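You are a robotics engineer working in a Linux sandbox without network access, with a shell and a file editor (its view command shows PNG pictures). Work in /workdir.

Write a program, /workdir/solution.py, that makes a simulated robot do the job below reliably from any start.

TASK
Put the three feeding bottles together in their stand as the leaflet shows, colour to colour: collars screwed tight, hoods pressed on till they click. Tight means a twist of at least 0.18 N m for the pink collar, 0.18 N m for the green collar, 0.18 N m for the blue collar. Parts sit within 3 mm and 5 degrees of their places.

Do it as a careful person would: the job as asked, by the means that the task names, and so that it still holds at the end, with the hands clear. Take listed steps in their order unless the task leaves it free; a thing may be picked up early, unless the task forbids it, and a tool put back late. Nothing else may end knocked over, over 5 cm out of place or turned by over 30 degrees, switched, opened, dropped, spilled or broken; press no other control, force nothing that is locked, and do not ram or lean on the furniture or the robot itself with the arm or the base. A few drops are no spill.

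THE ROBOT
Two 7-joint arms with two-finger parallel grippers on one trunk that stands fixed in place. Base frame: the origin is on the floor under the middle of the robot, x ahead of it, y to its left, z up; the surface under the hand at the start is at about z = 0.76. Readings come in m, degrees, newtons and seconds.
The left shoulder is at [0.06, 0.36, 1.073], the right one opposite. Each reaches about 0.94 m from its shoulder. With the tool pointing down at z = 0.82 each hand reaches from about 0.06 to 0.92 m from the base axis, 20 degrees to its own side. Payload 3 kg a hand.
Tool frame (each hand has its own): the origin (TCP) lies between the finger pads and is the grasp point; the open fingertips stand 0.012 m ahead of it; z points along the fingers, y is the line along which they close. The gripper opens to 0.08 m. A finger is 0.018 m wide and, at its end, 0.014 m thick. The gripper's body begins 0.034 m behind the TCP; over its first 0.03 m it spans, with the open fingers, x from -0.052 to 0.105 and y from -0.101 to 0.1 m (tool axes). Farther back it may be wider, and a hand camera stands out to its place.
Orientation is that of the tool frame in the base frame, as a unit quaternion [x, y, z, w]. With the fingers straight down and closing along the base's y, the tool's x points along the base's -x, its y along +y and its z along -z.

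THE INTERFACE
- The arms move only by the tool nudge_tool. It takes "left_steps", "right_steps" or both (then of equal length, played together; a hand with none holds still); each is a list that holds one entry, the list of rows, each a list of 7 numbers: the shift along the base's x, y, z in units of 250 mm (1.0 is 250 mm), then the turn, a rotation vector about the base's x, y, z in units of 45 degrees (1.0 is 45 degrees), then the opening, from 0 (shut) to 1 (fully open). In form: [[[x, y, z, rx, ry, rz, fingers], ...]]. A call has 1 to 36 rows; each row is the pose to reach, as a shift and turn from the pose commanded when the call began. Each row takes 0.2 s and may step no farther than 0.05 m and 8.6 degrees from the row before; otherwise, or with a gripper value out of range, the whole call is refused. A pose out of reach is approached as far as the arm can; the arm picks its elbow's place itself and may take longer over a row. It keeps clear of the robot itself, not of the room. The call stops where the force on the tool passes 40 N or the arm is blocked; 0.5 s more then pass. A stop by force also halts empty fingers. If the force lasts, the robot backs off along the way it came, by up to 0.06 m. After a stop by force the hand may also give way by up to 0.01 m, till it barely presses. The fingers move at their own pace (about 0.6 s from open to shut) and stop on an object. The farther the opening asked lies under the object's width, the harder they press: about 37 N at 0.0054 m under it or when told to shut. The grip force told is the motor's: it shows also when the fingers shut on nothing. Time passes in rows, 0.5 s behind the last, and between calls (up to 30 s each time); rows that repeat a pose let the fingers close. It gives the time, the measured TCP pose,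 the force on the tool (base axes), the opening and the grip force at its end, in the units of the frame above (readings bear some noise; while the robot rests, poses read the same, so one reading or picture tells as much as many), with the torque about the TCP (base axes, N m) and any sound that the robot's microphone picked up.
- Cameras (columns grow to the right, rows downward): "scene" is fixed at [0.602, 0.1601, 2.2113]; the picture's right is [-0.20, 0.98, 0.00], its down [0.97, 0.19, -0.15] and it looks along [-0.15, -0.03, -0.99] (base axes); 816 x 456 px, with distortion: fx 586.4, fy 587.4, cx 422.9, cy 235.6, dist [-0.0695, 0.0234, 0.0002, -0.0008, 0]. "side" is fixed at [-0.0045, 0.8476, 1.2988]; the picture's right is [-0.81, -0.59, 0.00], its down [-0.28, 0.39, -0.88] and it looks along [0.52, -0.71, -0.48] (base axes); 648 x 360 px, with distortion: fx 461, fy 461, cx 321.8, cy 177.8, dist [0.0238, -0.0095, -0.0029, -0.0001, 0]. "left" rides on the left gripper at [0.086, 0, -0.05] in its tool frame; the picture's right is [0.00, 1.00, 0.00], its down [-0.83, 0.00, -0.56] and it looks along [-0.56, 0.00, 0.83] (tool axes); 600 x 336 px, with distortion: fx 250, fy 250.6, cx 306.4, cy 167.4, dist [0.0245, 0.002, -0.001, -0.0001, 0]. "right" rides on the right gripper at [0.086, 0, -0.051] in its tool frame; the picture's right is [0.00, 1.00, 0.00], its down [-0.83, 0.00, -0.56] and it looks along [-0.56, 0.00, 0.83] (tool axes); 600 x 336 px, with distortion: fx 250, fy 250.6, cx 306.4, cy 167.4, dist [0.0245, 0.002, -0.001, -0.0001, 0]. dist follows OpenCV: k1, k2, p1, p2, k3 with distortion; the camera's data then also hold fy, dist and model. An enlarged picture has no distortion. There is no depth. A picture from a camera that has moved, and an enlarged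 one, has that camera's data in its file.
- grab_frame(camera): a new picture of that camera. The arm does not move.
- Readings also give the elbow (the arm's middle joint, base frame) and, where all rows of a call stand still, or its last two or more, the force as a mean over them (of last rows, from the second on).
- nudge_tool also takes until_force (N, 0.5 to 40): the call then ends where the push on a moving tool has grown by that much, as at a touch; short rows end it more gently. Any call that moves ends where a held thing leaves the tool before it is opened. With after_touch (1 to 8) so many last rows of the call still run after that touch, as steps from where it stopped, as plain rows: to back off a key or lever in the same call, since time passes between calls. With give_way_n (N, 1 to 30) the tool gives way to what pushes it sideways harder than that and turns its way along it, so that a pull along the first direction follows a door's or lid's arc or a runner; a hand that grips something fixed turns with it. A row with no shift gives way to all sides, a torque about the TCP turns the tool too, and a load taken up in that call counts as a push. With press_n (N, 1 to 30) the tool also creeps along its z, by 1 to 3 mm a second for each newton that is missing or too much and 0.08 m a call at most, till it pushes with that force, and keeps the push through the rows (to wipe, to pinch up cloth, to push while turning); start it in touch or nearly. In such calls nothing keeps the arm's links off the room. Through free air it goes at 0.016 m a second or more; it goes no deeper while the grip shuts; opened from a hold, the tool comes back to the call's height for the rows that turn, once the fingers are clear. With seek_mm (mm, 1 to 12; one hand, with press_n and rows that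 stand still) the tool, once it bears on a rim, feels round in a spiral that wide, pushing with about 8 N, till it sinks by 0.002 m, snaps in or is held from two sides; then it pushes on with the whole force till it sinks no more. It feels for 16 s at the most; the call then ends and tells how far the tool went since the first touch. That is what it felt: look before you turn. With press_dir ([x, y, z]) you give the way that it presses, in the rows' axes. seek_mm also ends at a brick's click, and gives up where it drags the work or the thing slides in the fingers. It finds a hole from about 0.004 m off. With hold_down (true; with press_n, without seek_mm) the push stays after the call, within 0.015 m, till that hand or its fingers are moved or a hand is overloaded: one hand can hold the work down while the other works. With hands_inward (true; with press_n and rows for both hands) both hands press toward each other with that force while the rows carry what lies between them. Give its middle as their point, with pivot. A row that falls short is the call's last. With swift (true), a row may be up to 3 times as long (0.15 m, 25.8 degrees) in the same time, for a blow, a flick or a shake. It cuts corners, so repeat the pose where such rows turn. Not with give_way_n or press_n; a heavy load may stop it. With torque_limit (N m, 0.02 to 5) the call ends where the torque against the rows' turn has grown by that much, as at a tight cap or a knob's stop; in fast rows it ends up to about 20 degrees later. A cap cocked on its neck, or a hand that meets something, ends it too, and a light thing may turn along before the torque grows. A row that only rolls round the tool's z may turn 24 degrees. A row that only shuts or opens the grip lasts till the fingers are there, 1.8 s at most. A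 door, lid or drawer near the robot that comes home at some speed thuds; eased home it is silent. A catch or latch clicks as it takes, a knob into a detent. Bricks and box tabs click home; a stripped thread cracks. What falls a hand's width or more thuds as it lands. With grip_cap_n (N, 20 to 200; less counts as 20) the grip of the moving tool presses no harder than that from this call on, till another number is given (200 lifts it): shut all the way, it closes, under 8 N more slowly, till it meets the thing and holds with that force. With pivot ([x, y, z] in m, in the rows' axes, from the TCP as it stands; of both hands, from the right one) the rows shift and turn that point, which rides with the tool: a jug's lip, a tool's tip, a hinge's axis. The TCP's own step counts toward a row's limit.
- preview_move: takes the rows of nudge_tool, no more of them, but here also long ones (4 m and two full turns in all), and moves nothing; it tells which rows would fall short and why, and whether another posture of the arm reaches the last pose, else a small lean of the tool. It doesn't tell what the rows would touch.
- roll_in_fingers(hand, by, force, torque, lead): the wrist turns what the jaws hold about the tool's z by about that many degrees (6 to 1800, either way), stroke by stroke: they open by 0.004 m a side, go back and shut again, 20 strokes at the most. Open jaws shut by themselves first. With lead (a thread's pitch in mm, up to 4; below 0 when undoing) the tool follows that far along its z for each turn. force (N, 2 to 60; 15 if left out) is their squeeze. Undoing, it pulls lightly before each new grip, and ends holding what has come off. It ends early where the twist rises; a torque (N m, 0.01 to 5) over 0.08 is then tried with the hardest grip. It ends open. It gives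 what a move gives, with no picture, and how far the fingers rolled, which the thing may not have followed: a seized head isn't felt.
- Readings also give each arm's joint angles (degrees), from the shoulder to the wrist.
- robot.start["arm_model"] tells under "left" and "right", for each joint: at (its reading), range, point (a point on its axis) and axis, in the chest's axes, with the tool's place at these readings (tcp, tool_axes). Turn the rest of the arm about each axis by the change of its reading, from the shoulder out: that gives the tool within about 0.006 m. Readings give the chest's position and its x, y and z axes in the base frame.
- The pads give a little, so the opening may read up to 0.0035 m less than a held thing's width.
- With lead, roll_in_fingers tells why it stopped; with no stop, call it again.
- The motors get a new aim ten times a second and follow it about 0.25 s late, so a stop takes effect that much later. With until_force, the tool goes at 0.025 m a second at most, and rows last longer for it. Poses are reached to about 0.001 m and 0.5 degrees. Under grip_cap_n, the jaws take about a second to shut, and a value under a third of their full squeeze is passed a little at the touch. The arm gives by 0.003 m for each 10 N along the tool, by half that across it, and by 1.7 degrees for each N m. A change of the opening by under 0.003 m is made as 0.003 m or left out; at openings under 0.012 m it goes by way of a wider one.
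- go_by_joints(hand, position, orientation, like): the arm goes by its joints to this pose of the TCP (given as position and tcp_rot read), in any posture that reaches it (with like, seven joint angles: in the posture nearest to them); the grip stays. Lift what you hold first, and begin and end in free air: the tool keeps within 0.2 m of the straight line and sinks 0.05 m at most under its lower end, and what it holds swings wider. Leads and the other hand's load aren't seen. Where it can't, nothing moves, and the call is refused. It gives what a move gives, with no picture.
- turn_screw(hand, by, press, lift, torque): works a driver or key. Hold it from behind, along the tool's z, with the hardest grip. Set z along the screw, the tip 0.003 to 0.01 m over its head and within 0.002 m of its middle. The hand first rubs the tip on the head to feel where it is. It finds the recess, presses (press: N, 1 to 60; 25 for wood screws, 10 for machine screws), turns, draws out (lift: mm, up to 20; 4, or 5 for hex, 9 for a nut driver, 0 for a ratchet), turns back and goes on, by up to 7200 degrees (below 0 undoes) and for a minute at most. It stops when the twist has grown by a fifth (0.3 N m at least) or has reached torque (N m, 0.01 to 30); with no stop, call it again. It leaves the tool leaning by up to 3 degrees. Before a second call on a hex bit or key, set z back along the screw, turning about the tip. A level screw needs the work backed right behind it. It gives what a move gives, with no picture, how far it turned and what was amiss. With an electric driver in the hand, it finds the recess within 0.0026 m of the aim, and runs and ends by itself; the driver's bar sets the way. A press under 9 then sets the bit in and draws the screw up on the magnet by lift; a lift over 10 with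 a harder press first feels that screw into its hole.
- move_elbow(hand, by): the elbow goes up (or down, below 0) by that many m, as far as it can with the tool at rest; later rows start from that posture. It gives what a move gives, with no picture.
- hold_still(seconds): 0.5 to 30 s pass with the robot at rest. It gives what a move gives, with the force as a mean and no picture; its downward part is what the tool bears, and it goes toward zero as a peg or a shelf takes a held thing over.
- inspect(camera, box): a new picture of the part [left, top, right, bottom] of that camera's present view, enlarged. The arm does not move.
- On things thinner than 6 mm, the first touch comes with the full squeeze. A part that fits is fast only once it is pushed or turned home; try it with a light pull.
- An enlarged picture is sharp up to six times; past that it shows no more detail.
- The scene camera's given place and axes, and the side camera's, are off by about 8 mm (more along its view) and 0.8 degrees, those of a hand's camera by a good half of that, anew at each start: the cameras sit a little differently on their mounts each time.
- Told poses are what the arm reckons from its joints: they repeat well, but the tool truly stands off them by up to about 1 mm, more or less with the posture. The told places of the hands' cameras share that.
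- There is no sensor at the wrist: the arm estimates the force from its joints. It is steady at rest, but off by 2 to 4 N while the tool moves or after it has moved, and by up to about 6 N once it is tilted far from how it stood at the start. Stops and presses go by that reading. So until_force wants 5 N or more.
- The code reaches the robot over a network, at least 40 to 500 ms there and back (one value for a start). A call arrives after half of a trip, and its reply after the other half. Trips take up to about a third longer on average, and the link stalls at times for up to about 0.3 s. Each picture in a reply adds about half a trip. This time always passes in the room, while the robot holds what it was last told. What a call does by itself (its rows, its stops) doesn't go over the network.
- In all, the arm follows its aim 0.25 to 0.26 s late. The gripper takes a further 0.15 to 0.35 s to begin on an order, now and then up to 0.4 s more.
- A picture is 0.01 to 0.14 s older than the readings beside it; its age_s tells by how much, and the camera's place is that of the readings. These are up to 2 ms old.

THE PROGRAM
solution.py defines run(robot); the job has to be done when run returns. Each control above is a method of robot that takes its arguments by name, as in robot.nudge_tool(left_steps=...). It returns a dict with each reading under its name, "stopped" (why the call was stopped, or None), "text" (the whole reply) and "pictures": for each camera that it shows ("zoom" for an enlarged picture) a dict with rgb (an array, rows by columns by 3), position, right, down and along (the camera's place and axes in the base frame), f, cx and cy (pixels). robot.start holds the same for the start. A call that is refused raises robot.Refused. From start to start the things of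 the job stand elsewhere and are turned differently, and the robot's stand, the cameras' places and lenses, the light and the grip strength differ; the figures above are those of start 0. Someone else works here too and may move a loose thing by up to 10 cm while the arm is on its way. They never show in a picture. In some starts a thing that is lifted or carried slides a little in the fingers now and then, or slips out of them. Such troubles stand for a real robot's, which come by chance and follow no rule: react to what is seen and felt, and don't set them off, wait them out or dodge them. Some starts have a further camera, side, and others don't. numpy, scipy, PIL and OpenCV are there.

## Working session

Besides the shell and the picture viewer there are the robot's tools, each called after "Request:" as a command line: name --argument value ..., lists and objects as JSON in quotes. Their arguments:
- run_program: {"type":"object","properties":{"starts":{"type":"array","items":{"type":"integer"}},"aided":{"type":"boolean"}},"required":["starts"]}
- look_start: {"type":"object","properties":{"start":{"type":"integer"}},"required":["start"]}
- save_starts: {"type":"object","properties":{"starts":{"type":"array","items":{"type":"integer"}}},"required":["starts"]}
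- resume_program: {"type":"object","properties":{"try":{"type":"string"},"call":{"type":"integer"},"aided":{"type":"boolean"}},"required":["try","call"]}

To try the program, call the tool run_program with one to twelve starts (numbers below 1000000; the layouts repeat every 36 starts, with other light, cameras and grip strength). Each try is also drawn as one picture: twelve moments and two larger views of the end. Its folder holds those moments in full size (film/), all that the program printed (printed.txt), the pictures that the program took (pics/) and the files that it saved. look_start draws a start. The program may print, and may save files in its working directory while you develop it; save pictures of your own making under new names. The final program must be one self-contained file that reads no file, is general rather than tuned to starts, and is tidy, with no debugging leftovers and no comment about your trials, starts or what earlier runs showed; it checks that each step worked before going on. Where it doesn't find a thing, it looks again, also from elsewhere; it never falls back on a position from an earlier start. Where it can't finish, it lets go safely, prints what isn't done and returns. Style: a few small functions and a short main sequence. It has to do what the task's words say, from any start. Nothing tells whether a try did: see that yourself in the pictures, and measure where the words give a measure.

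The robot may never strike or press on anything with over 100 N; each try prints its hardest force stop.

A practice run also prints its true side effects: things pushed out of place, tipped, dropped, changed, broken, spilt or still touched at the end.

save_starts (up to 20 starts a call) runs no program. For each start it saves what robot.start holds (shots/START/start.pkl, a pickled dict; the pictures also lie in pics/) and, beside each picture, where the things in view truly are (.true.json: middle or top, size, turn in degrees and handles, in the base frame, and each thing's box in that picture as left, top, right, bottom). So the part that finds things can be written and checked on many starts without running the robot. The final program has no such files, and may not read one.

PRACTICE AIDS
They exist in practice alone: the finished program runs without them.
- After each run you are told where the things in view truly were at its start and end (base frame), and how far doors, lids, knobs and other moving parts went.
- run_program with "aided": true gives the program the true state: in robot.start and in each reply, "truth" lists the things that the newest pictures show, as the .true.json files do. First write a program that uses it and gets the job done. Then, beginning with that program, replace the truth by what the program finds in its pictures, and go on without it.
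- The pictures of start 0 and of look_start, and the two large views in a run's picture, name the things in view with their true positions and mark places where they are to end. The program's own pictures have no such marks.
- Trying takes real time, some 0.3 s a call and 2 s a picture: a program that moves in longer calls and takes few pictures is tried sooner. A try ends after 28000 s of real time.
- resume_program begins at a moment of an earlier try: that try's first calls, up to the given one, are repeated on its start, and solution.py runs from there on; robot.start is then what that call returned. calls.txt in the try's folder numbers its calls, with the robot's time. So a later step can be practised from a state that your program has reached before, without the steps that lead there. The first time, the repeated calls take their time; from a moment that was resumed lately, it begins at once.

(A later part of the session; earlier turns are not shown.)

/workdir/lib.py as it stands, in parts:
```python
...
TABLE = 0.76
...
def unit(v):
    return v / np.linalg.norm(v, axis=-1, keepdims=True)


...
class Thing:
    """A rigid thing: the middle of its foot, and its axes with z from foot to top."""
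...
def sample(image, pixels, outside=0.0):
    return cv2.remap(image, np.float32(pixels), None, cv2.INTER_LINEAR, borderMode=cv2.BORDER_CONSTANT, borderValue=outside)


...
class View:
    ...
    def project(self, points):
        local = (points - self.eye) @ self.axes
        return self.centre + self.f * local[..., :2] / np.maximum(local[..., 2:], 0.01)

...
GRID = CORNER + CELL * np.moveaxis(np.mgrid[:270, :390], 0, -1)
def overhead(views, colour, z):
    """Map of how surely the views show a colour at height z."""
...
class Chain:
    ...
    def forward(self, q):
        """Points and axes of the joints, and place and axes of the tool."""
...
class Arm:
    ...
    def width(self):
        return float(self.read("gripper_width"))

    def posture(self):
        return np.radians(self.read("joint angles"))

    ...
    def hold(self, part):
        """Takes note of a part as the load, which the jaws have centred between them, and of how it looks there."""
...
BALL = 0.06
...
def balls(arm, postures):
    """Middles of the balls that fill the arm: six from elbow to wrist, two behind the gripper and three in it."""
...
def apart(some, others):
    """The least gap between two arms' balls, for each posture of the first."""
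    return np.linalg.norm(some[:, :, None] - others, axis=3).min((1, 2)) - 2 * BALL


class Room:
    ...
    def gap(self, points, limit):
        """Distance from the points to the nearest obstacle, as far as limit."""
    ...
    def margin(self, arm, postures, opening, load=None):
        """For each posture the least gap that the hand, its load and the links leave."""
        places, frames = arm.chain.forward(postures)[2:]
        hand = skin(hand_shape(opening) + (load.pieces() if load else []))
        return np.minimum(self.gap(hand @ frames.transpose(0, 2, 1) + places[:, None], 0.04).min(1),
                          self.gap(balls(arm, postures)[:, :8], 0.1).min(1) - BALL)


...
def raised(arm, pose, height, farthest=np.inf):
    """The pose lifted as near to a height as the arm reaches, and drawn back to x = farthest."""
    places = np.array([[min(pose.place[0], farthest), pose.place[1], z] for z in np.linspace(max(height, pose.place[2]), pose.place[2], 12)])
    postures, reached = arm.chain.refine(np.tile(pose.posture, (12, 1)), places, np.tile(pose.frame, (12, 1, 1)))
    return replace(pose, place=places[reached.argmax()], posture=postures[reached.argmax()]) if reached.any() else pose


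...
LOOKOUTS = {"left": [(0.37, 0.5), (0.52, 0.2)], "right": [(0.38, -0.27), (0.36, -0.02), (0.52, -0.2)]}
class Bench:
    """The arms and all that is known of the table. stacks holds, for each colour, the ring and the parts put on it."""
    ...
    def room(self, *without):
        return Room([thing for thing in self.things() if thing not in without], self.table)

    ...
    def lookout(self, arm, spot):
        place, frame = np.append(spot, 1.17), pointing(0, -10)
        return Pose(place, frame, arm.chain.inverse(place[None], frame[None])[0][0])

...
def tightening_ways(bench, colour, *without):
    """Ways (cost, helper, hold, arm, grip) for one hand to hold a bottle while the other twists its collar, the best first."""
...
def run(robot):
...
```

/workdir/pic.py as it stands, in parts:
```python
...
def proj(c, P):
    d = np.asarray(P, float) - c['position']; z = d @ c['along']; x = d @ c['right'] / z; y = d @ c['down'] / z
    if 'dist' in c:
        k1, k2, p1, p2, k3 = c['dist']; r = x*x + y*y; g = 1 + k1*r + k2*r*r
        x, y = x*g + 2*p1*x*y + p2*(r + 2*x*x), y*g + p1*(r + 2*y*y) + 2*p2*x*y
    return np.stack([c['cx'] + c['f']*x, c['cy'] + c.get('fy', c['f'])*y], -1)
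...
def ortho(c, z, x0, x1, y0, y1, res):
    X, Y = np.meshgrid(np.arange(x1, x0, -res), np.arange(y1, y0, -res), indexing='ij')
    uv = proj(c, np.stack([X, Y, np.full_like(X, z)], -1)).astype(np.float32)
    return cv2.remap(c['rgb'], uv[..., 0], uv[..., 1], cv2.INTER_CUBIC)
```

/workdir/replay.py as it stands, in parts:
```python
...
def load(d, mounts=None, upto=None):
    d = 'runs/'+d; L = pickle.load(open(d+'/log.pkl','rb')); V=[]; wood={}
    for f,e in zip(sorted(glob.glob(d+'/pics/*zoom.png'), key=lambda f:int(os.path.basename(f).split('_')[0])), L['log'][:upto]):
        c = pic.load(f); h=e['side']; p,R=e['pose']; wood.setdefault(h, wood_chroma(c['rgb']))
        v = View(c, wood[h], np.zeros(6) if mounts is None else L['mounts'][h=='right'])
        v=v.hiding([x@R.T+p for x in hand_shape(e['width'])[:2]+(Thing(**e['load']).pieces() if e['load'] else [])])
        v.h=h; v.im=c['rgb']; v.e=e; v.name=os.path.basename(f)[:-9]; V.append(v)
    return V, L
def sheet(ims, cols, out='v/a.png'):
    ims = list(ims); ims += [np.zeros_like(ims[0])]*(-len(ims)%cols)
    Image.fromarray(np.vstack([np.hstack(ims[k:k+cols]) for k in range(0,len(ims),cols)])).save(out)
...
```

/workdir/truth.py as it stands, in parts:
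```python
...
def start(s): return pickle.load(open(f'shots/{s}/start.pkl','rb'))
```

Request:
run_program --starts '[0,14,12,6]'

```text
start 0: the program ran to its end; ended at 1054 s after 643 calls; force stops 0; side effects: none; picture: runs/028_start0/film.png
truly, at the start (base frame, m): bottle stand middle [0.559, 0.127, 0.776], turned -82.0 degrees; pink feeding bottle middle [0.473, 0.332, 0.817], turned 20.0 degrees; vent tube middle [0.515, 0.51, 0.775], turned -39.0 degrees; teat middle [0.42, -0.057, 0.782], turned 159.0 degrees; green feeding bottle middle [0.429, 0.214, 0.817], turned -25.0 degrees; vent tube middle [0.34, 0.366, 0.768], turned -126.0 degrees; teat middle [0.386, -0.186, 0.782], turned 40.0 degrees; blue feeding bottle middle [0.418, 0.554, 0.817], turned 87.0 degrees; vent tube middle [0.581, 0.341, 0.771], turned 146.0 degrees; teat middle [0.517, -0.048, 0.782], turned 172.0 degrees; pink collar middle [0.703, -0.19, 0.769], turned 179.0 degrees; pink hood middle [0.401, -0.301, 0.785], turned 138.0 degrees; green collar middle [0.494, -0.148, 0.769], turned -9.0 degrees; green hood middle [0.656, -0.273, 0.785], turned 33.0 degrees; blue collar middle [0.407, 0.092, 0.769], turned -75.0 degrees; blue hood middle [0.578, -0.136, 0.785], turned -48.0 degrees
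truly, at the end (base frame, m): bottle stand middle [0.56, 0.127, 0.776], turned -82.0 degrees; pink feeding bottle middle [0.547, 0.212, 0.827], turned 7.0 degrees; vent tube middle [0.571, 0.042, 0.836], turned 60.0 degrees; teat middle [0.546, 0.212, 0.904], turned 175.0 degrees; green feeding bottle middle [0.561, 0.127, 0.827], turned 141.0 degrees; vent tube middle [0.547, 0.212, 0.836], turned 99.0 degrees; teat middle [0.571, 0.042, 0.904], turned -138.0 degrees; blue feeding bottle middle [0.571, 0.043, 0.827], turned -165.0 degrees; vent tube middle [0.56, 0.127, 0.836], turned -63.0 degrees; teat middle [0.561, 0.126, 0.904], turned -10.0 degrees; pink collar middle [0.547, 0.212, 0.883], turned -14.0 degrees; pink hood middle [0.547, 0.212, 0.91], turned 179.0 degrees; green collar middle [0.561, 0.127, 0.883], turned -58.0 degrees; green hood middle [0.561, 0.127, 0.91], turned 80.0 degrees; blue collar middle [0.571, 0.043, 0.883], turned 136.0 degrees; blue hood middle [0.578, -0.136, 0.785], turned -48.0 degrees
The pink collar is tight at 0.60 N m.
The green collar is tight at 0.69 N m.
Trouble: there is no free way for the arm.
Trouble: there is no free way for the arm.
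Trouble: there is no free way for the arm.
Trouble: there is no free way for the arm.
Trouble: there is no free way for the arm.
Trouble: there is no free way for the arm.
Not done: the blue bottle lacks its tight collar and all that comes after.
real 2217 sim 1054.4

start 14: the program ran to its end; ended at 29 s after 21 calls; force stops 0; side effects: none; picture: runs/028_start14/film.png
truly, at the start (base frame, m): bottle stand middle [0.48, 0.097, 0.776], turned -89.0 degrees; pink feeding bottle middle [0.36, 0.596, 0.817], turned 125.0 degrees; vent tube middle [0.277, 0.553, 0.771], turned 173.0 degrees; teat middle [0.291, -0.042, 0.782], turned 102.0 degrees; green feeding bottle middle [0.363, 0.099, 0.817], turned 28.0 degrees; vent tube middle [0.61, 0.466, 0.771], turned 17.0 degrees; teat middle [0.337, -0.351, 0.782], turned -26.0 degrees; blue feeding bottle middle [0.382, 0.391, 0.817], turned -19.0 degrees; vent tube middle [0.362, 0.225, 0.771], turned -3.0 degrees; teat middle [0.547, -0.316, 0.782], turned 170.0 degrees; pink collar middle [0.536, -0.241, 0.769], turned -101.0 degrees; pink hood middle [0.5, -0.125, 0.785], turned 97.0 degrees; green collar middle [0.279, 0.14, 0.769], turned -100.0 degrees; green hood middle [0.352, -0.206, 0.785], turned -38.0 degrees; blue collar middle [0.405, -0.106, 0.769], turned -39.0 degrees; blue hood middle [0.61, -0.154, 0.785], turned 150.0 degrees
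truly, at the end (base frame, m): bottle stand middle [0.48, 0.097, 0.776], turned -89.0 degrees; pink feeding bottle middle [0.36, 0.596, 0.817], turned 125.0 degrees; vent tube middle [0.277, 0.553, 0.771], turned 173.0 degrees; teat middle [0.291, -0.042, 0.782], turned 102.0 degrees; green feeding bottle middle [0.363, 0.099, 0.817], turned 28.0 degrees; vent tube middle [0.61, 0.466, 0.771], turned 17.0 degrees; teat middle [0.337, -0.351, 0.782], turned -26.0 degrees; blue feeding bottle middle [0.382, 0.391, 0.817], turned -19.0 degrees; vent tube middle [0.362, 0.225, 0.771], turned -3.0 degrees; teat middle [0.547, -0.316, 0.782], turned 170.0 degrees; pink collar middle [0.536, -0.241, 0.769], turned -101.0 degrees; pink hood middle [0.5, -0.125, 0.785], turned 97.0 degrees; green collar middle [0.279, 0.14, 0.769], turned -100.0 degrees; green hood middle [0.352, -0.206, 0.785], turned -38.0 degrees; blue collar middle [0.405, -0.106, 0.769], turned -39.0 degrees; blue hood middle [0.61, -0.154, 0.785], turned 150.0 degrees
Trouble: there is no free way for the arm.
Trouble: there is no free way for the arm.
Trouble: there is no free way for the arm.
Trouble: there is no free way for the arm.
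Trouble: there is no free way for the arm.
Trouble: there is no free way for the arm.
Trouble: no bottle for the pink bottle is to be seen.
Trouble: there is no free way for the arm.
Trouble: there is no free way for the arm.
Trouble: there is no free way for the arm.
Trouble: there is no free way for the arm.
Trouble: there is no free way for the arm.
Trouble: no bottle for the green bottle is to be seen.
Trouble: there is no free way for the arm.
Trouble: there is no free way for the arm.
Trouble: there is no free way for the arm.
Trouble: there is no free way for the arm.
Trouble: there is no free way for the arm.
Trouble: no bottle for the blue bottle is to be seen.
Trouble: there is no free way for the arm.
Trouble: there is no free way for the arm.
Trouble: there is no free way for the arm.
Trouble: there is no free way for the arm.
Trouble: there is no free way for the arm.
Trouble: there is no free way for the arm.
Trouble: there is no free way for the arm.
Trouble: there is no free way for the arm.
Trouble: there is no free way for the arm.
Trouble: there is no free way for the arm.
Trouble: there is no free way for the arm.
Not done: the pink bottle lacks its bottle in its ring and all that comes after.
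Not done: the green bottle lacks its bottle in its ring and all that comes after.
Not done: the blue bottle lacks its bottle in its ring and all that comes after.
real 43 sim 29.1

start 12: the program ran to its end; ended at 1158 s after 666 calls; force stops 2, the hardest at 40 N; side effects: none; picture: runs/028_start12/film.png
truly, at the start (base frame, m): bottle stand middle [0.555, 0.11, 0.776], turned -17.0 degrees; pink feeding bottle middle [0.607, 0.397, 0.817], turned -49.0 degrees; vent tube middle [0.451, 0.259, 0.771], turned -95.0 degrees; teat middle [0.646, -0.063, 0.782], turned -71.0 degrees; green feeding bottle middle [0.559, 0.3, 0.817], turned -42.0 degrees; vent tube middle [0.758, 0.415, 0.771], turned 129.0 degrees; teat middle [0.739, -0.156, 0.782], turned -109.0 degrees; blue feeding bottle middle [0.445, 0.377, 0.817], turned -66.0 degrees; vent tube middle [0.654, 0.279, 0.771], turned 63.0 degrees; teat middle [0.831, -0.223, 0.782], turned 15.0 degrees; pink collar middle [0.643, -0.156, 0.769], turned 25.0 degrees; pink hood middle [0.688, -0.298, 0.785], turned 0.0 degrees; green collar middle [0.429, -0.107, 0.769], turned -21.0 degrees; green hood middle [0.436, -0.336, 0.785], turned -16.0 degrees; blue collar middle [0.513, -0.121, 0.769], turned -1.0 degrees; blue hood middle [0.577, -0.259, 0.785], turned -56.0 degrees
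truly, at the end (base frame, m): bottle stand middle [0.556, 0.111, 0.776], turned -18.0 degrees; pink feeding bottle middle [0.475, 0.138, 0.827], turned 37.0 degrees; vent tube middle [0.474, 0.137, 0.836], turned -38.0 degrees; teat middle [0.474, 0.137, 0.904], turned 69.0 degrees; green feeding bottle middle [0.555, 0.111, 0.827], turned 80.0 degrees; vent tube middle [0.61, 0.079, 0.839], turned -94.0 degrees; teat middle [0.555, 0.112, 0.904], turned 57.0 degrees; blue feeding bottle middle [0.615, 0.08, 0.832], turned -85.0 degrees; vent tube middle [0.555, 0.112, 0.836], turned 78.0 degrees; teat middle [0.424, 0.036, 0.772], turned -102.0 degrees; pink collar middle [0.475, 0.138, 0.883], turned -141.0 degrees; pink hood middle [0.688, -0.298, 0.785], turned 0.0 degrees; green collar middle [0.555, 0.111, 0.883], turned -120.0 degrees; green hood middle [0.436, -0.336, 0.785], turned -16.0 degrees; blue collar middle [0.692, 0.134, 0.775], turned 160.0 degrees; blue hood middle [0.577, -0.259, 0.785], turned -56.0 degrees
Trouble: stopped in row 6 (right hand): the force on the tool passed its limit at 40 N (the readings are from after the stop); the commanded pose is now the measured one.
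Trouble: stopped in row 12 (right hand): the force on the tool passed its limit at 40 N (the readings are from after the stop); the commanded pose is now the measured one.
Trouble: stopped in row 2 (right hand): the held thing left the tool; the commanded pose is now the measured one.
Trouble: the blue collar is not seen in the fingers.
Trouble: the blue collar does not go home.
Trouble: something on the table has moved.
Trouble: something on the table has moved.
Trouble: something on the table has moved.
Trouble: something on the table has moved.
Trouble: something on the table has moved.
Trouble: something on the table has moved.
Trouble: something on the table has moved.
Trouble: something on the table has moved.
Trouble: something on the table has moved.
Trouble: something on the table has moved.
Trouble: something on the table has moved.
Trouble: something on the table has moved.
Trouble: something on the table has moved.
Trouble: something on the table has moved.
Trouble: something on the table has moved.
Not done: the blue bottle lacks its collar and all that comes after.
Not done: the pink bottle lacks its tight collar and all that comes after.
Not done: the green bottle lacks its tight collar and all that comes after.
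real 1912 sim 1157.7

start 6: the program ran to its end; ended at 281 s after 178 calls; force stops 0; side effects: none; picture: runs/028_start6/film.png
truly, at the start (base frame, m): bottle stand middle [0.573, 0.19, 0.776], turned -111.0 degrees; pink feeding bottle middle [0.436, 0.159, 0.817], turned -16.0 degrees; vent tube middle [0.634, 0.561, 0.775], turned -24.0 degrees; teat middle [0.63, 0.003, 0.782], turned 180.0 degrees; green feeding bottle middle [0.825, 0.438, 0.817], turned -178.0 degrees; vent tube middle [0.422, 0.428, 0.771], turned 180.0 degrees; teat middle [0.432, -0.14, 0.782], turned 102.0 degrees; blue feeding bottle middle [0.424, 0.325, 0.817], turned 95.0 degrees; vent tube middle [0.534, 0.476, 0.776], turned -176.0 degrees; teat middle [0.467, -0.037, 0.782], turned 47.0 degrees; pink collar middle [0.724, -0.227, 0.769], turned -162.0 degrees; pink hood middle [0.543, -0.048, 0.785], turned 178.0 degrees; green collar middle [0.633, -0.238, 0.769], turned -118.0 degrees; green hood middle [0.454, -0.337, 0.785], turned -47.0 degrees; blue collar middle [0.758, -0.118, 0.769], turned -83.0 degrees; blue hood middle [0.588, -0.132, 0.785], turned 11.0 degrees
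truly, at the end (base frame, m): bottle stand middle [0.573, 0.19, 0.776], turned -111.0 degrees; pink feeding bottle middle [0.436, 0.159, 0.817], turned -16.0 degrees; vent tube middle [0.634, 0.561, 0.775], turned -24.0 degrees; teat middle [0.63, 0.003, 0.782], turned 180.0 degrees; green feeding bottle middle [0.825, 0.438, 0.817], turned -178.0 degrees; vent tube middle [0.422, 0.428, 0.771], turned 180.0 degrees; teat middle [0.432, -0.14, 0.782], turned 102.0 degrees; blue feeding bottle middle [0.424, 0.325, 0.817], turned 95.0 degrees; vent tube middle [0.534, 0.476, 0.776], turned -176.0 degrees; teat middle [0.467, -0.037, 0.782], turned 47.0 degrees; pink collar middle [0.724, -0.227, 0.769], turned -162.0 degrees; pink hood middle [0.543, -0.048, 0.785], turned 178.0 degrees; green collar middle [0.633, -0.238, 0.769], turned -118.0 degrees; green hood middle [0.454, -0.337, 0.785], turned -47.0 degrees; blue collar middle [0.758, -0.118, 0.769], turned -83.0 degrees; blue hood middle [0.588, -0.132, 0.785], turned 11.0 degrees
Trouble: no bottle for the pink bottle is to be seen.
Trouble: no bottle for the pink bottle is to be seen.
Trouble: no bottle for the pink bottle is to be seen.
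Trouble: no bottle for the pink bottle is to be seen.
Trouble: no bottle for the pink bottle is to be seen.
Trouble: no bottle for the pink bottle is to be seen.
Trouble: no bottle for the green bottle is to be seen.
Trouble: no bottle for the green bottle is to be seen.
Trouble: no bottle for the green bottle is to be seen.
Trouble: no bottle for the green bottle is to be seen.
Trouble: no bottle for the green bottle is to be seen.
Trouble: no bottle for the green bottle is to be seen.
Trouble: no bottle for the blue bottle is to be seen.
Trouble: no bottle for the blue bottle is to be seen.
Trouble: no bottle for the blue bottle is to be seen.
Trouble: no bottle for the blue bottle is to be seen.
Trouble: no bottle for the blue bottle is to be seen.
Trouble: no bottle for the blue bottle is to be seen.
Not done: the pink bottle lacks its bottle in its ring and all that comes after.
Not done: the green bottle lacks its bottle in its ring and all that comes after.
Not done: the blue bottle lacks its bottle in its ring and all that comes after.
real 398 sim 280.3
```

```bash
cd /workdir
tail -12 runs/028_start14/trace.txt | cut -c1-160; echo; head -40 runs/028_start6/trace.txt | cut -c1-160; cat replay.py
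```

```text
  21   29.1 == recover
  21   29.1 !! there is no free way for the arm
  21   29.1 == recover
  21   29.1 !! there is no free way for the arm
  21   29.1 == recover
  21   29.1 !! there is no free way for the arm
  21   29.1 == recover
  21   29.1 !! there is no free way for the arm
  21   29.1 == recover
  21   29.1 !! there is no free way for the arm
  21   29.1 == recover
  21   29.1 !! there is no free way for the arm

   0    0.0 == recover
   1    1.3   r rise  [0.5763, -0.3001, 1.1002] F [-0.8, -0.4, -0.2] Tz 0.06  w 0.08 
   2    2.8   l rise  [0.6576, 0.2214, 1.0998] F [0.9, -1.1, -0.1] Tz -0.04  w 0.08 
   3    4.8   r park  [0.3796, -0.2699, 1.1701] F [0.4, 0.4, 2.7] Tz 0.07  w 0.08 
   4    6.2   l go  [0.5199, 0.1996, 1.1695] F [1.0, -0.3, 0.0] Tz -0.1  w 0.08 
   5    6.2 look 0 left overview
   6    8.8   l go  [0.3694, 0.5001, 1.1697] F [1.2, -0.4, 0.1] Tz -0.15  w 0.08 
   7    8.8 look 1 left overview
   8   11.6   r go  [0.5192, -0.2008, 1.1698] F [-1.2, -0.1, 1.5] Tz 0.02  w 0.08 
   9   11.6 look 2 right overview
  10   14.4   r go  [0.3609, -0.0203, 1.1692] F [0.1, 1.9, 3.8] Tz 0.05  w 0.08 
  11   14.4 look 3 right overview
  12   16.6   r go  [0.3795, -0.2709, 1.17] F [0.3, 0.9, 2.9] Tz 0.02  w 0.08 
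  13   16.6 look 4 right overview
  14   21.0   r go  [0.5581, 0.1979, 0.98] F [-1.6, 0.1, 2.8] Tz 0.07  w 0.08 
  15   21.0 look 5 right calibrate
  16   24.0   r go  [0.5617, 0.1736, 0.8602] F [0.2, 0.4, 3.4] Tz 0.03  w 0.08 
  17   24.0 look 6 right calibrate
  18   27.1   r go  [0.5861, 0.1711, 0.9804] F [-0.4, -0.3, 1.2] Tz -0.04  w 0.08 
  19   27.1 look 7 right calibrate
  19   27.1    fit calibrate blue ring moved [-2.7, 2.8, 0.0] turned 0.0 match 0.86 [0.5413, 0.1113, 0.781]
  19   27.1    fit calibrate blue ring moved [-0.0, 0.0, 0.0] turned 0.0 match 0.86 [0.5413, 0.1113, 0.781]
  20   30.9   r park  [0.3802, -0.2706, 1.1695] F [0.3, 1.9, 1.3] Tz 0.01  w 0.08 
  21   33.0   l go  [0.5741, 0.2109, 0.9798] F [0.7, -0.1, 0.7] Tz 0.0  w 0.08 
  22   33.0 look 8 left calibrate
  23   36.0   l go  [0.5537, 0.1977, 0.86] F [0.5, 0.7, -0.5] Tz 0.08  w 0.08 
  24   36.0 look 9 left calibrate
  25   39.0   l go  [0.5615, 0.1748, 0.9797] F [1.0, -0.8, -0.7] Tz -0.09  w 0.08 
  26   39.0 look 10 left calibrate
  26   39.0    fit calibrate blue ring moved [0.5, -0.2, 0.0] turned 0.0 match 0.99 [0.5418, 0.1112, 0.781]
  26   39.0    fit calibrate blue ring moved [0.0, -0.0, 0.0] turned 0.0 match 0.99 [0.5418, 0.1112, 0.781]
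  26   39.0    fit note_parts blue bottle moved [-6.5, 2.2, -7.9] turned 2.1 match 0.30 [0.5356, 0.1137, 0.8241]
  26   39.0    fit note_parts green bottle moved [-8.9, -0.3, -6.0] turned 1.9 match 0.31 [0.5646, 0.1912, 0.826]
  26   39.0    fit note_parts pink bottle moved [3.4, 8.0, 4.1] turned 21.3 match 0.30 [0.6084, 0.2796, 0.8361]
  26   39.0 == make_room
  26   39.0 == add pink bottle
  26   39.0 !! no bottle for the pink bottle is to be seen
  26   39.0 == recover
  27   44.4   l withdraw  [0.5645, 0.1777, 1.0096] F [1.2, -0.7, -0.1] Tz 0.01  w 0.08 
  28   46.1   l rise  [0.564, 0.1786, 1.1303] F [0.8, -0.1, -0.4] Tz 0.09  w 0.08 
from lib import *
import pic, truth, pickle, glob, time, sys, os, re
from PIL import Image
def overlay(view, things, scale=1):
    im = cv2.resize(view.im, None, fx=scale, fy=scale, interpolation=cv2.INTER_CUBIC)
    for t in things:
        p, n = view.outline(t)
        for u in (view.project(p)+.5)*scale-.5:
            if 0<=u[0]<im.shape[1]-1 and 0<=u[1]<im.shape[0]-1: im[int(round(u[1])), int(round(u[0]))] = (255,0,0)
    return im
def load(d, mounts=None, upto=None):
    d = 'runs/'+d; L = pickle.load(open(d+'/log.pkl','rb')); V=[]; wood={}
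    for f,e in zip(sorted(glob.glob(d+'/pics/*zoom.png'), key=lambda f:int(os.path.basename(f).split('_')[0])), L['log'][:upto]):
        c = pic.load(f); h=e['side']; p,R=e['pose']; wood.setdefault(h, wood_chroma(c['rgb']))
        v = View(c, wood[h], np.zeros(6) if mounts is None else L['mounts'][h=='right'])
        v=v.hiding([x@R.T+p for x in hand_shape(e['width'])[:2]+(Thing(**e['load']).pieces() if e['load'] else [])])
        v.h=h; v.im=c['rgb']; v.e=e; v.name=os.path.basename(f)[:-9]; V.append(v)
    return V, L
def sheet(ims, cols, out='v/a.png'):
    ims = list(ims); ims += [np.zeros_like(ims[0])]*(-len(ims)%cols)
    Image.fromarray(np.vstack([np.hstack(ims[k:k+cols]) for k in range(0,len(ims),cols)])).save(out)
def true_things(s, T=None):
    out=[]
    for t in (T or truth.things(s%36)):
        n=t['name']; c=np.array(t['centre'])
        if n=='vent tube' or n=='bottle stand' or 'leaflet' in n: continue
        kind=n.split()[-1]; col='amber' if kind=='teat' else n.split()[0]
        out.append(Thing(kind,col,np.array([c[0],c[1],TABLE]),np.eye(3)))
    return out
def crop(v, t, half=40, scale=4, tint=False, reach=3):
    c=np.int32(v.project(t.middle())); pad=200
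    src = v.im if not tint else np.repeat(np.uint8(np.clip(v.tints[t.colour]*100,0,255))[...,None],3,2)
    im=cv2.copyMakeBorder(src,pad,pad,pad,pad,cv2.BORDER_CONSTANT)
    c=np.clip(c,-pad+half,np.array(v.rgb.shape[1::-1])+pad-half-1)
    im=cv2.resize(im[c[1]+pad-half:c[1]+pad+half,c[0]+pad-half:c[0]+pad+half],None,fx=scale,fy=scale,interpolation=cv2.INTER_CUBIC)
    p,n=v.outline(t)
    def dot(u,col):
        u=(u-c+half+.5)*scale-.5
        if 0<=u[0]<im.shape[1]-1 and 0<=u[1]<im.shape[0]-1: im[int(u[1]):int(u[1])+2,int(u[0]):int(u[0])+2]=col
    for u in v.project(p): dot(u,(255,0,0))
    pts,gaps,_=v.edges(t,reach)
    for q,g in zip(pts,gaps):
        k=np.argmin(np.linalg.norm(p-q,axis=1))
        if np.isfinite(g): dot(v.project(q)+g*n[k],(255,255,0))
    return im
def edgeplot(v, things, scale=2, reach=6):
    im=cv2.resize(v.im,None,fx=scale,fy=scale,interpolation=cv2.INTER_CUBIC)
    def dot(u,col):
        u=(u+.5)*scale-.5
        if 0<=u[0]<im.shape[1]-1 and 0<=u[1]<im.shape[0]-1: im[int(u[1]):int(u[1])+2,int(u[0]):int(u[0])+2]=col
    for t in things:
        p,n=v.outline(t)
        for u in v.project(p): dot(u,(255,0,0))
        pts,gaps,_=v.edges(t,reach)
        for q,g in zip(pts,gaps):
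            k=np.argmin(np.linalg.norm(p-q,axis=1))
            if np.isfinite(g): dot(v.project(q)+g*n[k],(255,255,0))
    return im
def things_of(e):
    s=e['state']; T=[Thing(**t) for t in s['fixtures']+s['loose']+sum(s['stacks'].values(),[])]
    rings=[t for t in T if t.kind=='ring']
    return T+[replace(r,kind='stand',colour='white') for r in rings[1:2]]
def same(v, f=600, size=(300,400), c=(150,60)):
    M=np.array([[f/v.f,0,c[0]-f/v.f*v.centre[0]],[0,f/v.f,c[1]-f/v.f*v.centre[1]]])
    return cv2.warpAffine(v.im,M,size,flags=cv2.INTER_CUBIC)
```

```bash
cd /workdir && head -28 runs/028_start14/trace.txt | cut -c1-120 | tail -14; cat > t15.py <<'EOF'
from replay import *
for r in sys.argv[1:]:
    V,L=load(r,1,5); print(r,L['table'],[(t['kind'],t['place'].round(2),round(t['match'],2)) for t in L['things'] if t['kind'] in('rack','leaflet')])
    w=overhead(V,'wood',TABLE); rgb=np.zeros(GRID.shape[:2]+(3,)); cnt=0
    for v in V:
        px=v.project(np.dstack([GRID,np.full(GRID.shape[:2],TABLE)])); m=sample(v.clear,px)
        rgb+=sample(np.float32(v.im),px)*m[...,None]; cnt=cnt+m
    im=np.uint8(rgb/(cnt[...,None]+1e-3)); wm=np.repeat(np.uint8(np.clip(w,0,1)*255)[...,None],3,2)
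    globals().setdefault('IM',[]).extend([im[::-1,::-1],wm[::-1,::-1]])
sheet(IM,2)
EOF
python3 t15.py 028_start6 028_start14
```

```text
  14   19.1   r go  [0.466, 0.1072, 0.98] F [-1.5, 1.0, -1.2] Tz -0.01  w 0.0799 
  15   19.1 look 5 right calibrate
  16   22.2   r go  [0.4701, 0.0828, 0.8598] F [-0.2, 2.3, -0.1] Tz 0.02  w 0.0799 
  17   22.2 look 6 right calibrate
  18   25.2   r go  [0.4947, 0.081, 0.9798] F [0.5, 1.4, -2.1] Tz 0.02  w 0.0799 
  19   25.2 look 7 right calibrate
  19   25.2    fit calibrate blue ring moved [-2.9, -0.6, 0.0] turned 0.0 match 0.98 [0.4827, 0.0112, 0.781]
  19   25.2    fit calibrate blue ring moved [-0.0, 0.0, 0.0] turned 0.0 match 0.98 [0.4827, 0.0112, 0.781]
  19   25.2 !! there is no free way for the arm
  19   25.2 == recover
  20   27.2   r withdraw  [0.4923, 0.0846, 1.0095] F [-0.7, -0.5, -1.6] Tz 0.04  w 0.0799 
  21   29.1   r rise  [0.4925, 0.0839, 1.1297] F [-0.8, 1.5, -2.7] Tz 0.08  w 0.0799 
  21   29.1 !! there is no free way for the arm
  21   29.1 == recover
028_start6 (array([ 0.576, -0.7  ]), array([1.126, 0.4  ])) [('leaflet', array([1.04, 0.32, 0.76]), np.float64(0.15)), ('rack', array([1.05, 0.11, 0.76]), np.float64(0.12))]
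028_start14 (array([ 0.224, -0.4  ]), array([0.774, 0.7  ])) [('leaflet', array([0.66, 0.16, 0.76]), np.float64(0.46)), ('rack', array([0.41, 0.49, 0.76]), np.float64(0.68))]
```

View /workdir/v/a.png

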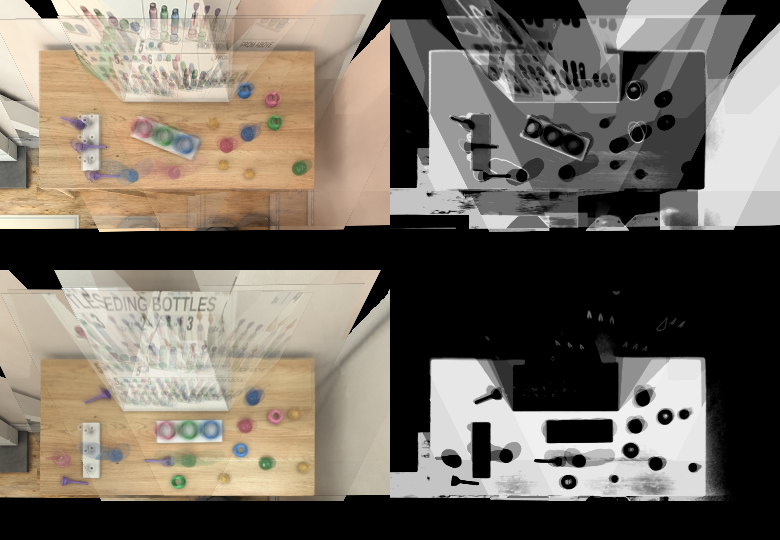

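```bash
cd /workdir && cat >> replay.py <<'EOF'
class _Fake:
    class Refused(Exception): pass
    def __init__(s,n): s.start=truth.start(n%36)
def bench_at(run, i):
    """bench as at look i of a run (other arm: its last logged posture or lookout)"""
    L=pickle.load(open(f'runs/{run}/log.pkl','rb')); e=L['log'][i]; s=e['state']; b=Bench(_Fake(int(run.split('start')[1])))
    T=lambda d: d and Thing(**d)
    b.table=s['table']; b.fixtures=[T(d) for d in s['fixtures']]; b.loose=[T(d) for d in s['loose']]; b.stacks={c:[T(d) for d in v] for c,v in s['stacks'].items()}
    for a,m,w,l in zip(b.arms,s['mounts'],s['woods'],s['loads']):
        a.mount,a.wood,a.load=m,w,T(l)
        if a.side==e['side']: put(a,e['q'])
        else: put(a,b.lookout(a,LOOKOUTS[a.side][0]).posture)
    return b
def put(a,q):
    _,_,p,R=a.chain.forward(np.array(q)[None]); a.readings[a.side+'_joint angles']=np.degrees(q); a.readings[a.side+'_position']=p[0]; a.readings[a.side+'_tcp_rot']=Rotation.from_matrix(R[0]).as_quat()
def explain(b, arm, goal, start=None):
    other=b.other(arm); room=b.room(); path=np.linspace(arm.posture() if start is None else start,goal.posture,24)
    print('q',np.degrees(path[[0,-1]]).round().astype(int).tolist())
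    print('room',(room.margin(arm,path,arm.width(),arm.load)*1000).round().astype(int).tolist())
    print('balls',((room.gap(balls(arm,path)[:,:8],.1)-BALL).min(0)*1000).round().astype(int).tolist())
    print('other',(apart(balls(arm,path),balls(other,other.posture()[None]))*1000).round().astype(int).tolist())
EOF
python3 - <<'EOF'
from replay import *
b=bench_at('028_start14',7); a=b.arms[1]
g=b.lookout(a,LOOKOUTS['right'][0]); explain(b,a,g); print(balls(a,g.posture[None])[0].round(2), b.table)
EOF
grep -n "tighten blue" -A3 runs/028_start0/trace.txt | head -12 | cut -c1-150;  grep -n "!!" -B5 runs/028_start0/trace.txt | head -7 | cut -c1-150
```

```text
q [[45, 18, 2, 107, -10, 57, -70], [14, -35, 0, 136, 2, 89, 14]]
room [40, 40, 40, 40, 40, 40, 40, 40, 40, 40, 40, 40, 40, 40, 32, 24, 20, 16, 12, 4, 4, 0, -4, -4]
balls [40, -4, 40, 40, 40, 40, 40, 40]
other [234, 250, 262, 275, 284, 293, 302, 312, 322, 332, 342, 353, 364, 375, 385, 396, 406, 412, 416, 420, 424, 428, 431, 434]
[[-0.07 -0.32  1.38]
 [-0.03 -0.46  1.38]
 [ 0.14 -0.34  1.38]
 [ 0.19 -0.26  1.39]
 [ 0.32 -0.23  1.39]
 [ 0.33 -0.29  1.39]
 [ 0.42 -0.27  1.42]
 [ 0.41 -0.27  1.36]
 [ 0.35 -0.27  1.23]
 [ 0.39 -0.22  1.22]
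 [ 0.39 -0.32  1.22]] (array([ 0.224, -0.4  ]), array([0.774, 0.7  ]))
678: 518  862.8 == tighten blue
679- 519  867.2   l go  [0.5714, 0.0411, 1.0992] F [-0.5, 0.2, -0.2] Tz 0.01  w 0.0638 
680- 520  867.2 look 101 left confirm
681- 521  868.6   l jaws  [0.5715, 0.0413, 1.099] F [-0.5, 0.2, -0.4] Tz 0.03  w 0.0638 
--
697: 533  883.9 == tighten blue
698- 534  890.1   l go  [0.5732, 0.0413, 1.099] F [0.1, 0.2, 0.1] Tz 0.09  w 0.0638 
699- 535  890.1 look 107 left confirm
700- 536  891.5   l jaws  [0.5732, 0.0413, 1.0989] F [0.3, 0.1, 0.1] Tz 0.09  w 0.0638 
--
716: 548  906.9 == tighten blue
717- 549  912.9   l go  [0.5729, 0.0411, 1.0991] F [-0.4, 0.9, -0.4] Tz 0.11  w 0.0638 
679- 519  867.2   l go  [0.5714, 0.0411, 1.0992] F [-0.5, 0.2, -0.2] Tz 0.01  w 0.0638 
680- 520  867.2 look 101 left confirm
681- 521  868.6   l jaws  [0.5715, 0.0413, 1.099] F [-0.5, 0.2, -0.4] Tz 0.03  w 0.0638 
682- 521  868.6 == hold_bottle right cost 0.3 open 0.072 blue bottle
683- 522  869.7   r jaws  [0.3801, -0.2705, 1.1706] F [-1.6, -1.0, -0.6] Tz 0.03  w 0.0725 
684: 522  869.7 !! there is no free way for the arm
--
```

```bash
cd /workdir && cat pic.py | head -40; python3 - <<'EOF'
import pic, numpy as np, cv2, glob
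from PIL import Image
ims=[]
for n in (0,14,6,12,25,33):
    f=[x for x in glob.glob(f'shots/{n}/pics/*right.png')][0]
    c=pic.load(f); im=c['rgb'].copy()
    for y in (-0.5,-0.6,-0.7):
        for x in np.arange(0,1.2,0.03):
            u=np.ravel(pic.proj(c,np.array([[x,y,0.0]])))
            if 0<u[0]<600 and 0<u[1]<336: cv2.circle(im,(int(u[0]),int(u[1])),1,{-0.5:(255,0,0),-0.6:(0,255,0),-0.7:(0,0,255)}[y],-1)
    ims.append(im[:,250:])
Image.fromarray(np.vstack([np.hstack(ims[:3]),np.hstack(ims[3:])])).save('v/a.png')
EOF
```

```text
import json, numpy as np, cv2
from PIL import Image
def load(path):
    c = json.load(open(path[:-4] + '.json'))
    for k in ('position', 'right', 'down', 'along', 'dist'):
        if k in c: c[k] = np.array(c[k], float)
    c['rgb'] = np.array(Image.open(path).convert('RGB')); return c
def proj(c, P):
    d = np.asarray(P, float) - c['position']; z = d @ c['along']; x = d @ c['right'] / z; y = d @ c['down'] / z
    if 'dist' in c:
        k1, k2, p1, p2, k3 = c['dist']; r = x*x + y*y; g = 1 + k1*r + k2*r*r
        x, y = x*g + 2*p1*x*y + p2*(r + 2*x*x), y*g + p1*(r + 2*y*y) + 2*p2*x*y
    return np.stack([c['cx'] + c['f']*x, c['cy'] + c.get('fy', c['f'])*y], -1)
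def ray(c, uv):
    K = np.array([[c['f'], 0, c['cx']], [0, c.get('fy', c['f']), c['cy']], [0, 0, 1]])
    x, y = cv2.undistortPoints(np.array([[uv]], float), K, c.get('dist', np.zeros(5)))[0, 0]
    return x*c['right'] + y*c['down'] + c['along']
def onz(c, uv, z):
    r = ray(c, uv); return c['position'] + r*(z - c['position'][2])/r[2]
def tri(views):
    A = np.zeros((3, 3)); b = np.zeros(3)
    for c, uv in views:
        r = ray(c, uv); r /= np.linalg.norm(r); M = np.eye(3) - np.outer(r, r); A += M; b += M @ c['position']
    return np.linalg.solve(A, b)
def ortho(c, z, x0, x1, y0, y1, res):
    X, Y = np.meshgrid(np.arange(x1, x0, -res), np.arange(y1, y0, -res), indexing='ij')
    uv = proj(c, np.stack([X, Y, np.full_like(X, z)], -1)).astype(np.float32)
    return cv2.remap(c['rgb'], uv[..., 0], uv[..., 1], cv2.INTER_CUBIC)
```

View /workdir/v/a.png

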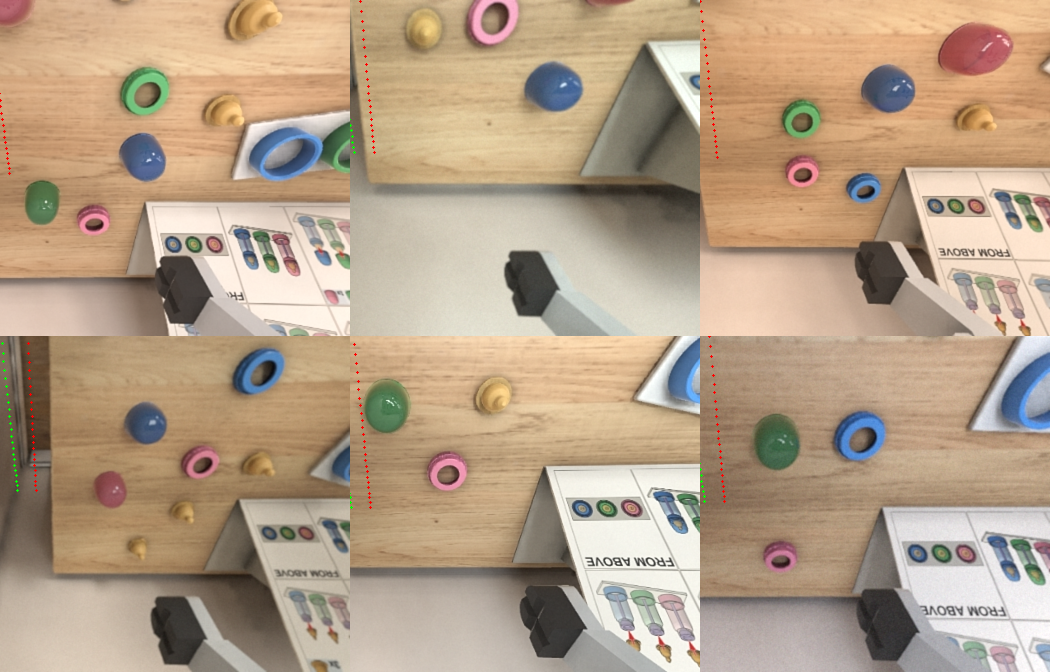

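```bash
cd /workdir && python3 - <<'EOF'
import pic, numpy as np, cv2, glob
from PIL import Image
ims=[]
for n in (0,14,6,12,25,33,3,20):
    f=[x for x in glob.glob(f'shots/{n}/pics/*scene.png')][0]
    c=pic.load(f)
    a=pic.ortho(c,0.0,-0.2,0.5,-0.8,-0.4,0.002); b=pic.ortho(c,0.76,0.45,0.65,-0.8,-0.4+0.0,0.002); b=pic.ortho(c,0.76,0.45,0.65,-0.7,-0.3,0.002)
    for k in (50,100): a[::6,k]=(255,0,0)
    b[::6,50]=(255,0,0)
    ims.append(np.vstack([a[:350,:200],b[:100,:200]])[::1])
Image.fromarray(np.hstack([i[:,:140] for i in ims])).save('v/a.png')
EOF
```

```text
(no output)
```

View /workdir/v/a.png

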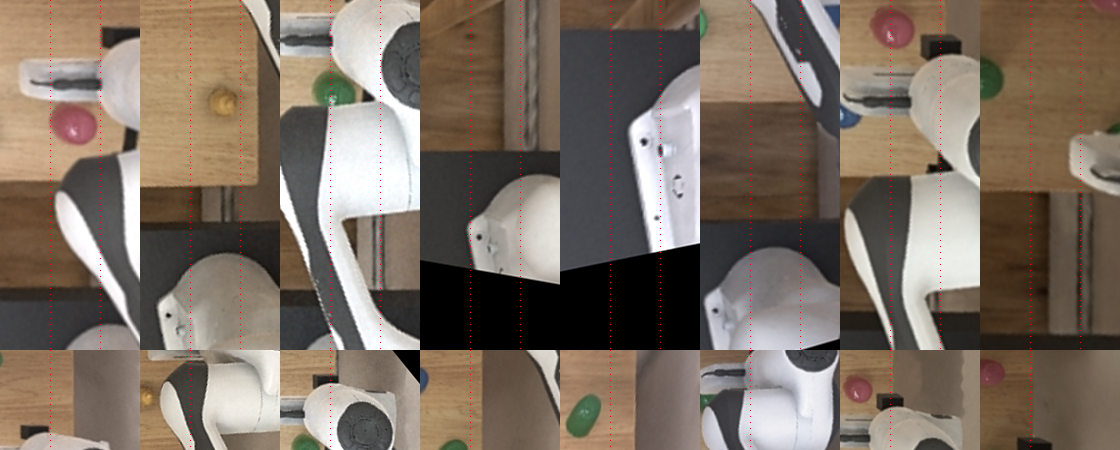

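```bash
cd /workdir && python3 - <<'EOF'
from replay import *
b=bench_at('028_start0',101); a=b.arms[1]
w=tightening_ways(b,'blue')[0]; hold=w[2]; print(w[1].side, hold.place)
aside = replace(hold, place=hold.place - 0.025 * unit(hold.frame[:, 2] * [1, 1, 0]))
g=raised(a,aside,hold.place[2]+.12); explain(b,a,g)
print(balls(a,g.posture[None])[0].round(2)); print(balls(b.arms[0],b.arms[0].posture()[None])[0].round(2))
EOF
n=$(grep -n "add blue collar" runs/028_start12/trace.txt | head -1 | cut -d: -f1); tail -n +$n runs/028_start12/trace.txt | grep -v "overview\|  . go  \| park " | head -60 | cut -c1-190 | tr -s ' '
```

```text
right [0.58100032 0.03061965 0.8445    ]
q [[14, -35, 0, 136, 2, 89, 14], [22, 27, 0, 104, 62, 69, -126]]
room [40, 40, 40, 40, 40, 40, 40, 40, 40, 40, 40, 40, 40, 40, 40, 40, 40, 40, 40, 40, 40, 40, 40, 40]
balls [40, 40, 40, 40, 40, 40, 40, 40]
other [158, 146, 135, 123, 111, 100, 88, 77, 65, 54, 42, 31, 21, 11, 2, -5, -9, -11, -9, -3, 6, 18, 22, 18]
[[ 0.24 -0.21  1.32]
 [ 0.29 -0.34  1.32]
 [ 0.42 -0.21  1.22]
 [ 0.5  -0.15  1.23]
 [ 0.6  -0.11  1.17]
 [ 0.58 -0.15  1.13]
 [ 0.67 -0.18  1.11]
 [ 0.65 -0.14  1.07]
 [ 0.62 -0.05  0.96]
 [ 0.56 -0.05  0.99]
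 [ 0.65 -0.01  0.99]]
[[0.21 0.35 1.37]
 [0.13 0.24 1.37]
 [0.33 0.19 1.34]
 [0.35 0.1  1.33]
 [0.46 0.03 1.31]
 [0.5  0.09 1.31]
 [0.57 0.04 1.35]
 [0.57 0.04 1.29]
 [0.55 0.07 1.15]
 [0.61 0.07 1.15]
 [0.53 0.01 1.15]]
 409 700.2 == add blue collar
 409 700.2 == pick right blue collar cost 0.1 open 0.064
 412 707.8 look 104 right confirm
 413 709.4 r jaws [0.5126, -0.1221, 0.9846] F [0.1, -0.9, -1.5] Tz -0.03 w 0.0636 
 414 711.3 r pick [0.5117, -0.1214, 0.8396] F [-0.5, -0.3, 0.0] Tz 0.14 w 0.0636 
 415 711.3 look 105 right pick
 415 711.3 fit pick blue collar moved [0.3, 1.1, 0.0] turned 0.0 match 1.00 [0.5126, -0.1207, 0.7697]
 416 712.9 r pick [0.5126, -0.1208, 0.8247] F [0.6, 0.0, 0.1] Tz 0.12 w 0.0636 
 417 715.6 r pick [0.513, -0.1207, 0.7845] F [1.2, -0.2, 0.0] Tz 0.1 w 0.0636 
 418 717.7 r jaws [0.513, -0.1207, 0.7846] F [1.1, -0.1, -0.1] Tz 0.1 w 0.0457 
 419 717.7 look 106 right hold
 419 717.7 fit slip blue collar moved [0.5, 0.9, 0.5] turned 0.3 match 0.96 [0.0005, 0.0009, 0.0102]
 420 720.5 r rise [0.5124, -0.1208, 0.9847] F [0.9, -0.7, -0.9] Tz -0.06 w 0.0457 
 420 720.5 == line_up right blue
 422 723.4 look 107 right confirm
 422 723.4 fit slip blue collar moved [0.3, -0.3, 0.3] turned 0.1 match 0.96 [0.0003, -0.0003, 0.0099]
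 423 725.2 r line_up [0.6391, 0.0891, 0.9769] F [-0.3, -0.5, -1.3] Tz 0.11 w 0.0457 
 424 725.2 look 108 right line_up
 424 725.2 fit slip blue collar moved [-0.0, -0.0, 0.1] turned 0.2 match 0.92 [-0.0, -0.0, 0.0098]
 424 725.2 fit note_top teat moved [-1.9, -1.2, 0.0] turned 0.0 match 1.00 [0.6359, 0.088, 0.9041]
 425 726.9 r line_up [0.6361, 0.0877, 0.9593] F [0.8, -0.4, -0.2] Tz 0.11 w 0.0231 stopped in row 2 (right hand): the held thing left the tool; the commanded pose is now the
 425 726.9 !! stopped in row 2 (right hand): the held thing left the tool; the commanded pose is now the measured one
 425 726.9 == recover
 426 728.8 r rise [0.6359, 0.0876, 1.1003] F [0.7, -0.9, -0.3] Tz 0.03 w 0.0 
 437 746.2 == screw_on blue
 437 746.2 == add blue collar
 437 746.2 == lay_down right
 438 746.2 look 114 right lay_down
 438 746.2 fit slip blue collar moved [-3.6, 0.0, -3.1] turned 1.2 match 0.04 [-0.0036, 0.0, 0.0065]
 438 746.2 !! the blue collar is not seen in the fingers
 438 746.2 == recover
 439 751.1 r jaws [0.38, -0.2697, 1.1695] F [0.8, -0.7, 0.3] Tz 0.04 w 0.018 
 449 765.3 fit note_parts blue collar moved [-0.5, -1.5, 3.7] turned 2.6 match 0.87 [0.6355, 0.0866, 0.8919]
 449 765.3 == screw_on blue
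 449 765.3 == add blue collar
 449 765.3 == pick right blue collar cost 0.2 open 0.064
 451 773.0 look 120 right confirm
 452 775.2 r jaws [0.6365, 0.0861, 1.1064] F [1.1, -1.0, 0.0] Tz 0.09 w 0.0638 
 453 777.1 r pick [0.6361, 0.0865, 0.962] F [1.5, 0.9, -1.4] Tz 0.06 w 0.0638 
 454 777.1 look 121 right pick
 454 777.1 fit pick blue collar moved [0.6, 0.8, -1.9] turned 0.2 match 0.89 [0.6362, 0.0874, 0.89]
 455 778.7 r pick [0.6362, 0.0876, 0.9452] F [0.8, -0.2, -1.0] Tz 0.07 w 0.0638 
 456 781.5 r pick [0.6375, 0.0876, 0.9048] F [1.1, -0.4, -0.8] Tz 0.23 w 0.0638 
 457 783.5 r jaws [0.6376, 0.0875, 0.9049] F [0.9, -0.8, 1.9] Tz 0.23 w 0.0462 
 458 783.5 look 122 right hold
 458 783.5 fit slip blue collar moved [0.2, 0.6, 0.6] turned 0.8 match 0.78 [0.0002, 0.0006, 0.0103]
 459 786.3 r rise [0.6373, 0.0874, 1.1042] F [0.7, -0.6, -2.0] Tz 0.05 w 0.0462 
 459 786.3 == line_up right blue
 461 788.1 look 123 right confirm
 461 788.1 fit slip blue collar moved [0.3, -0.3, -0.8] turned 0.4 match 0.78 [0.0003, -0.0003, 0.0089]
 462 789.9 r line_up [0.6369, 0.088, 0.9756] F [0.8, -0.3, -1.4] Tz 0.2 w 0.0462 
 463 789.9 look 124 right line_up
 463 789.9 fit slip blue collar moved [0.3, 0.0, 0.0] turned 0.2 match 0.79 [0.0003, 0.0, 0.0097]
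 463 789.9 fit note_top teat moved [0.0, 0.0, 0.0] turned 0.0 match 0.00 [0.636, 0.0881, 0.9041]
 464 791.4 r line_up [0.6368, 0.0882, 0.9602] F [0.6, -0.8, -1.0] Tz -0.02 w 0.0462 
 464 791.4 == lower right
 465 794.0 r touch [0.6368, 0.0887, 0.9258] F [0.3, -0.5, -0.5] Tz 0.2 w 0.0462 stopped in row 9 (right hand): the force on the tool changed by as much as was asked; the 
 466 796.1 r press {'press_n': 12} [0.6371, 0.0886, 0.9251] F [-1.1, -1.6, 10.5] Tz 0.11 0.15 w 0.0461 
 467 798.3 r press {'press_n': 12} [0.637, 0.0887, 0.9249] F [0.6, -1.9, 11.1] Tz 0.01 0.13 w 0.0461 
 468 799.4 r relax [0.6367, 0.0884, 0.9249] F [1.9, 0.0, 2.5] Tz 0.02 w 0.0459 
```

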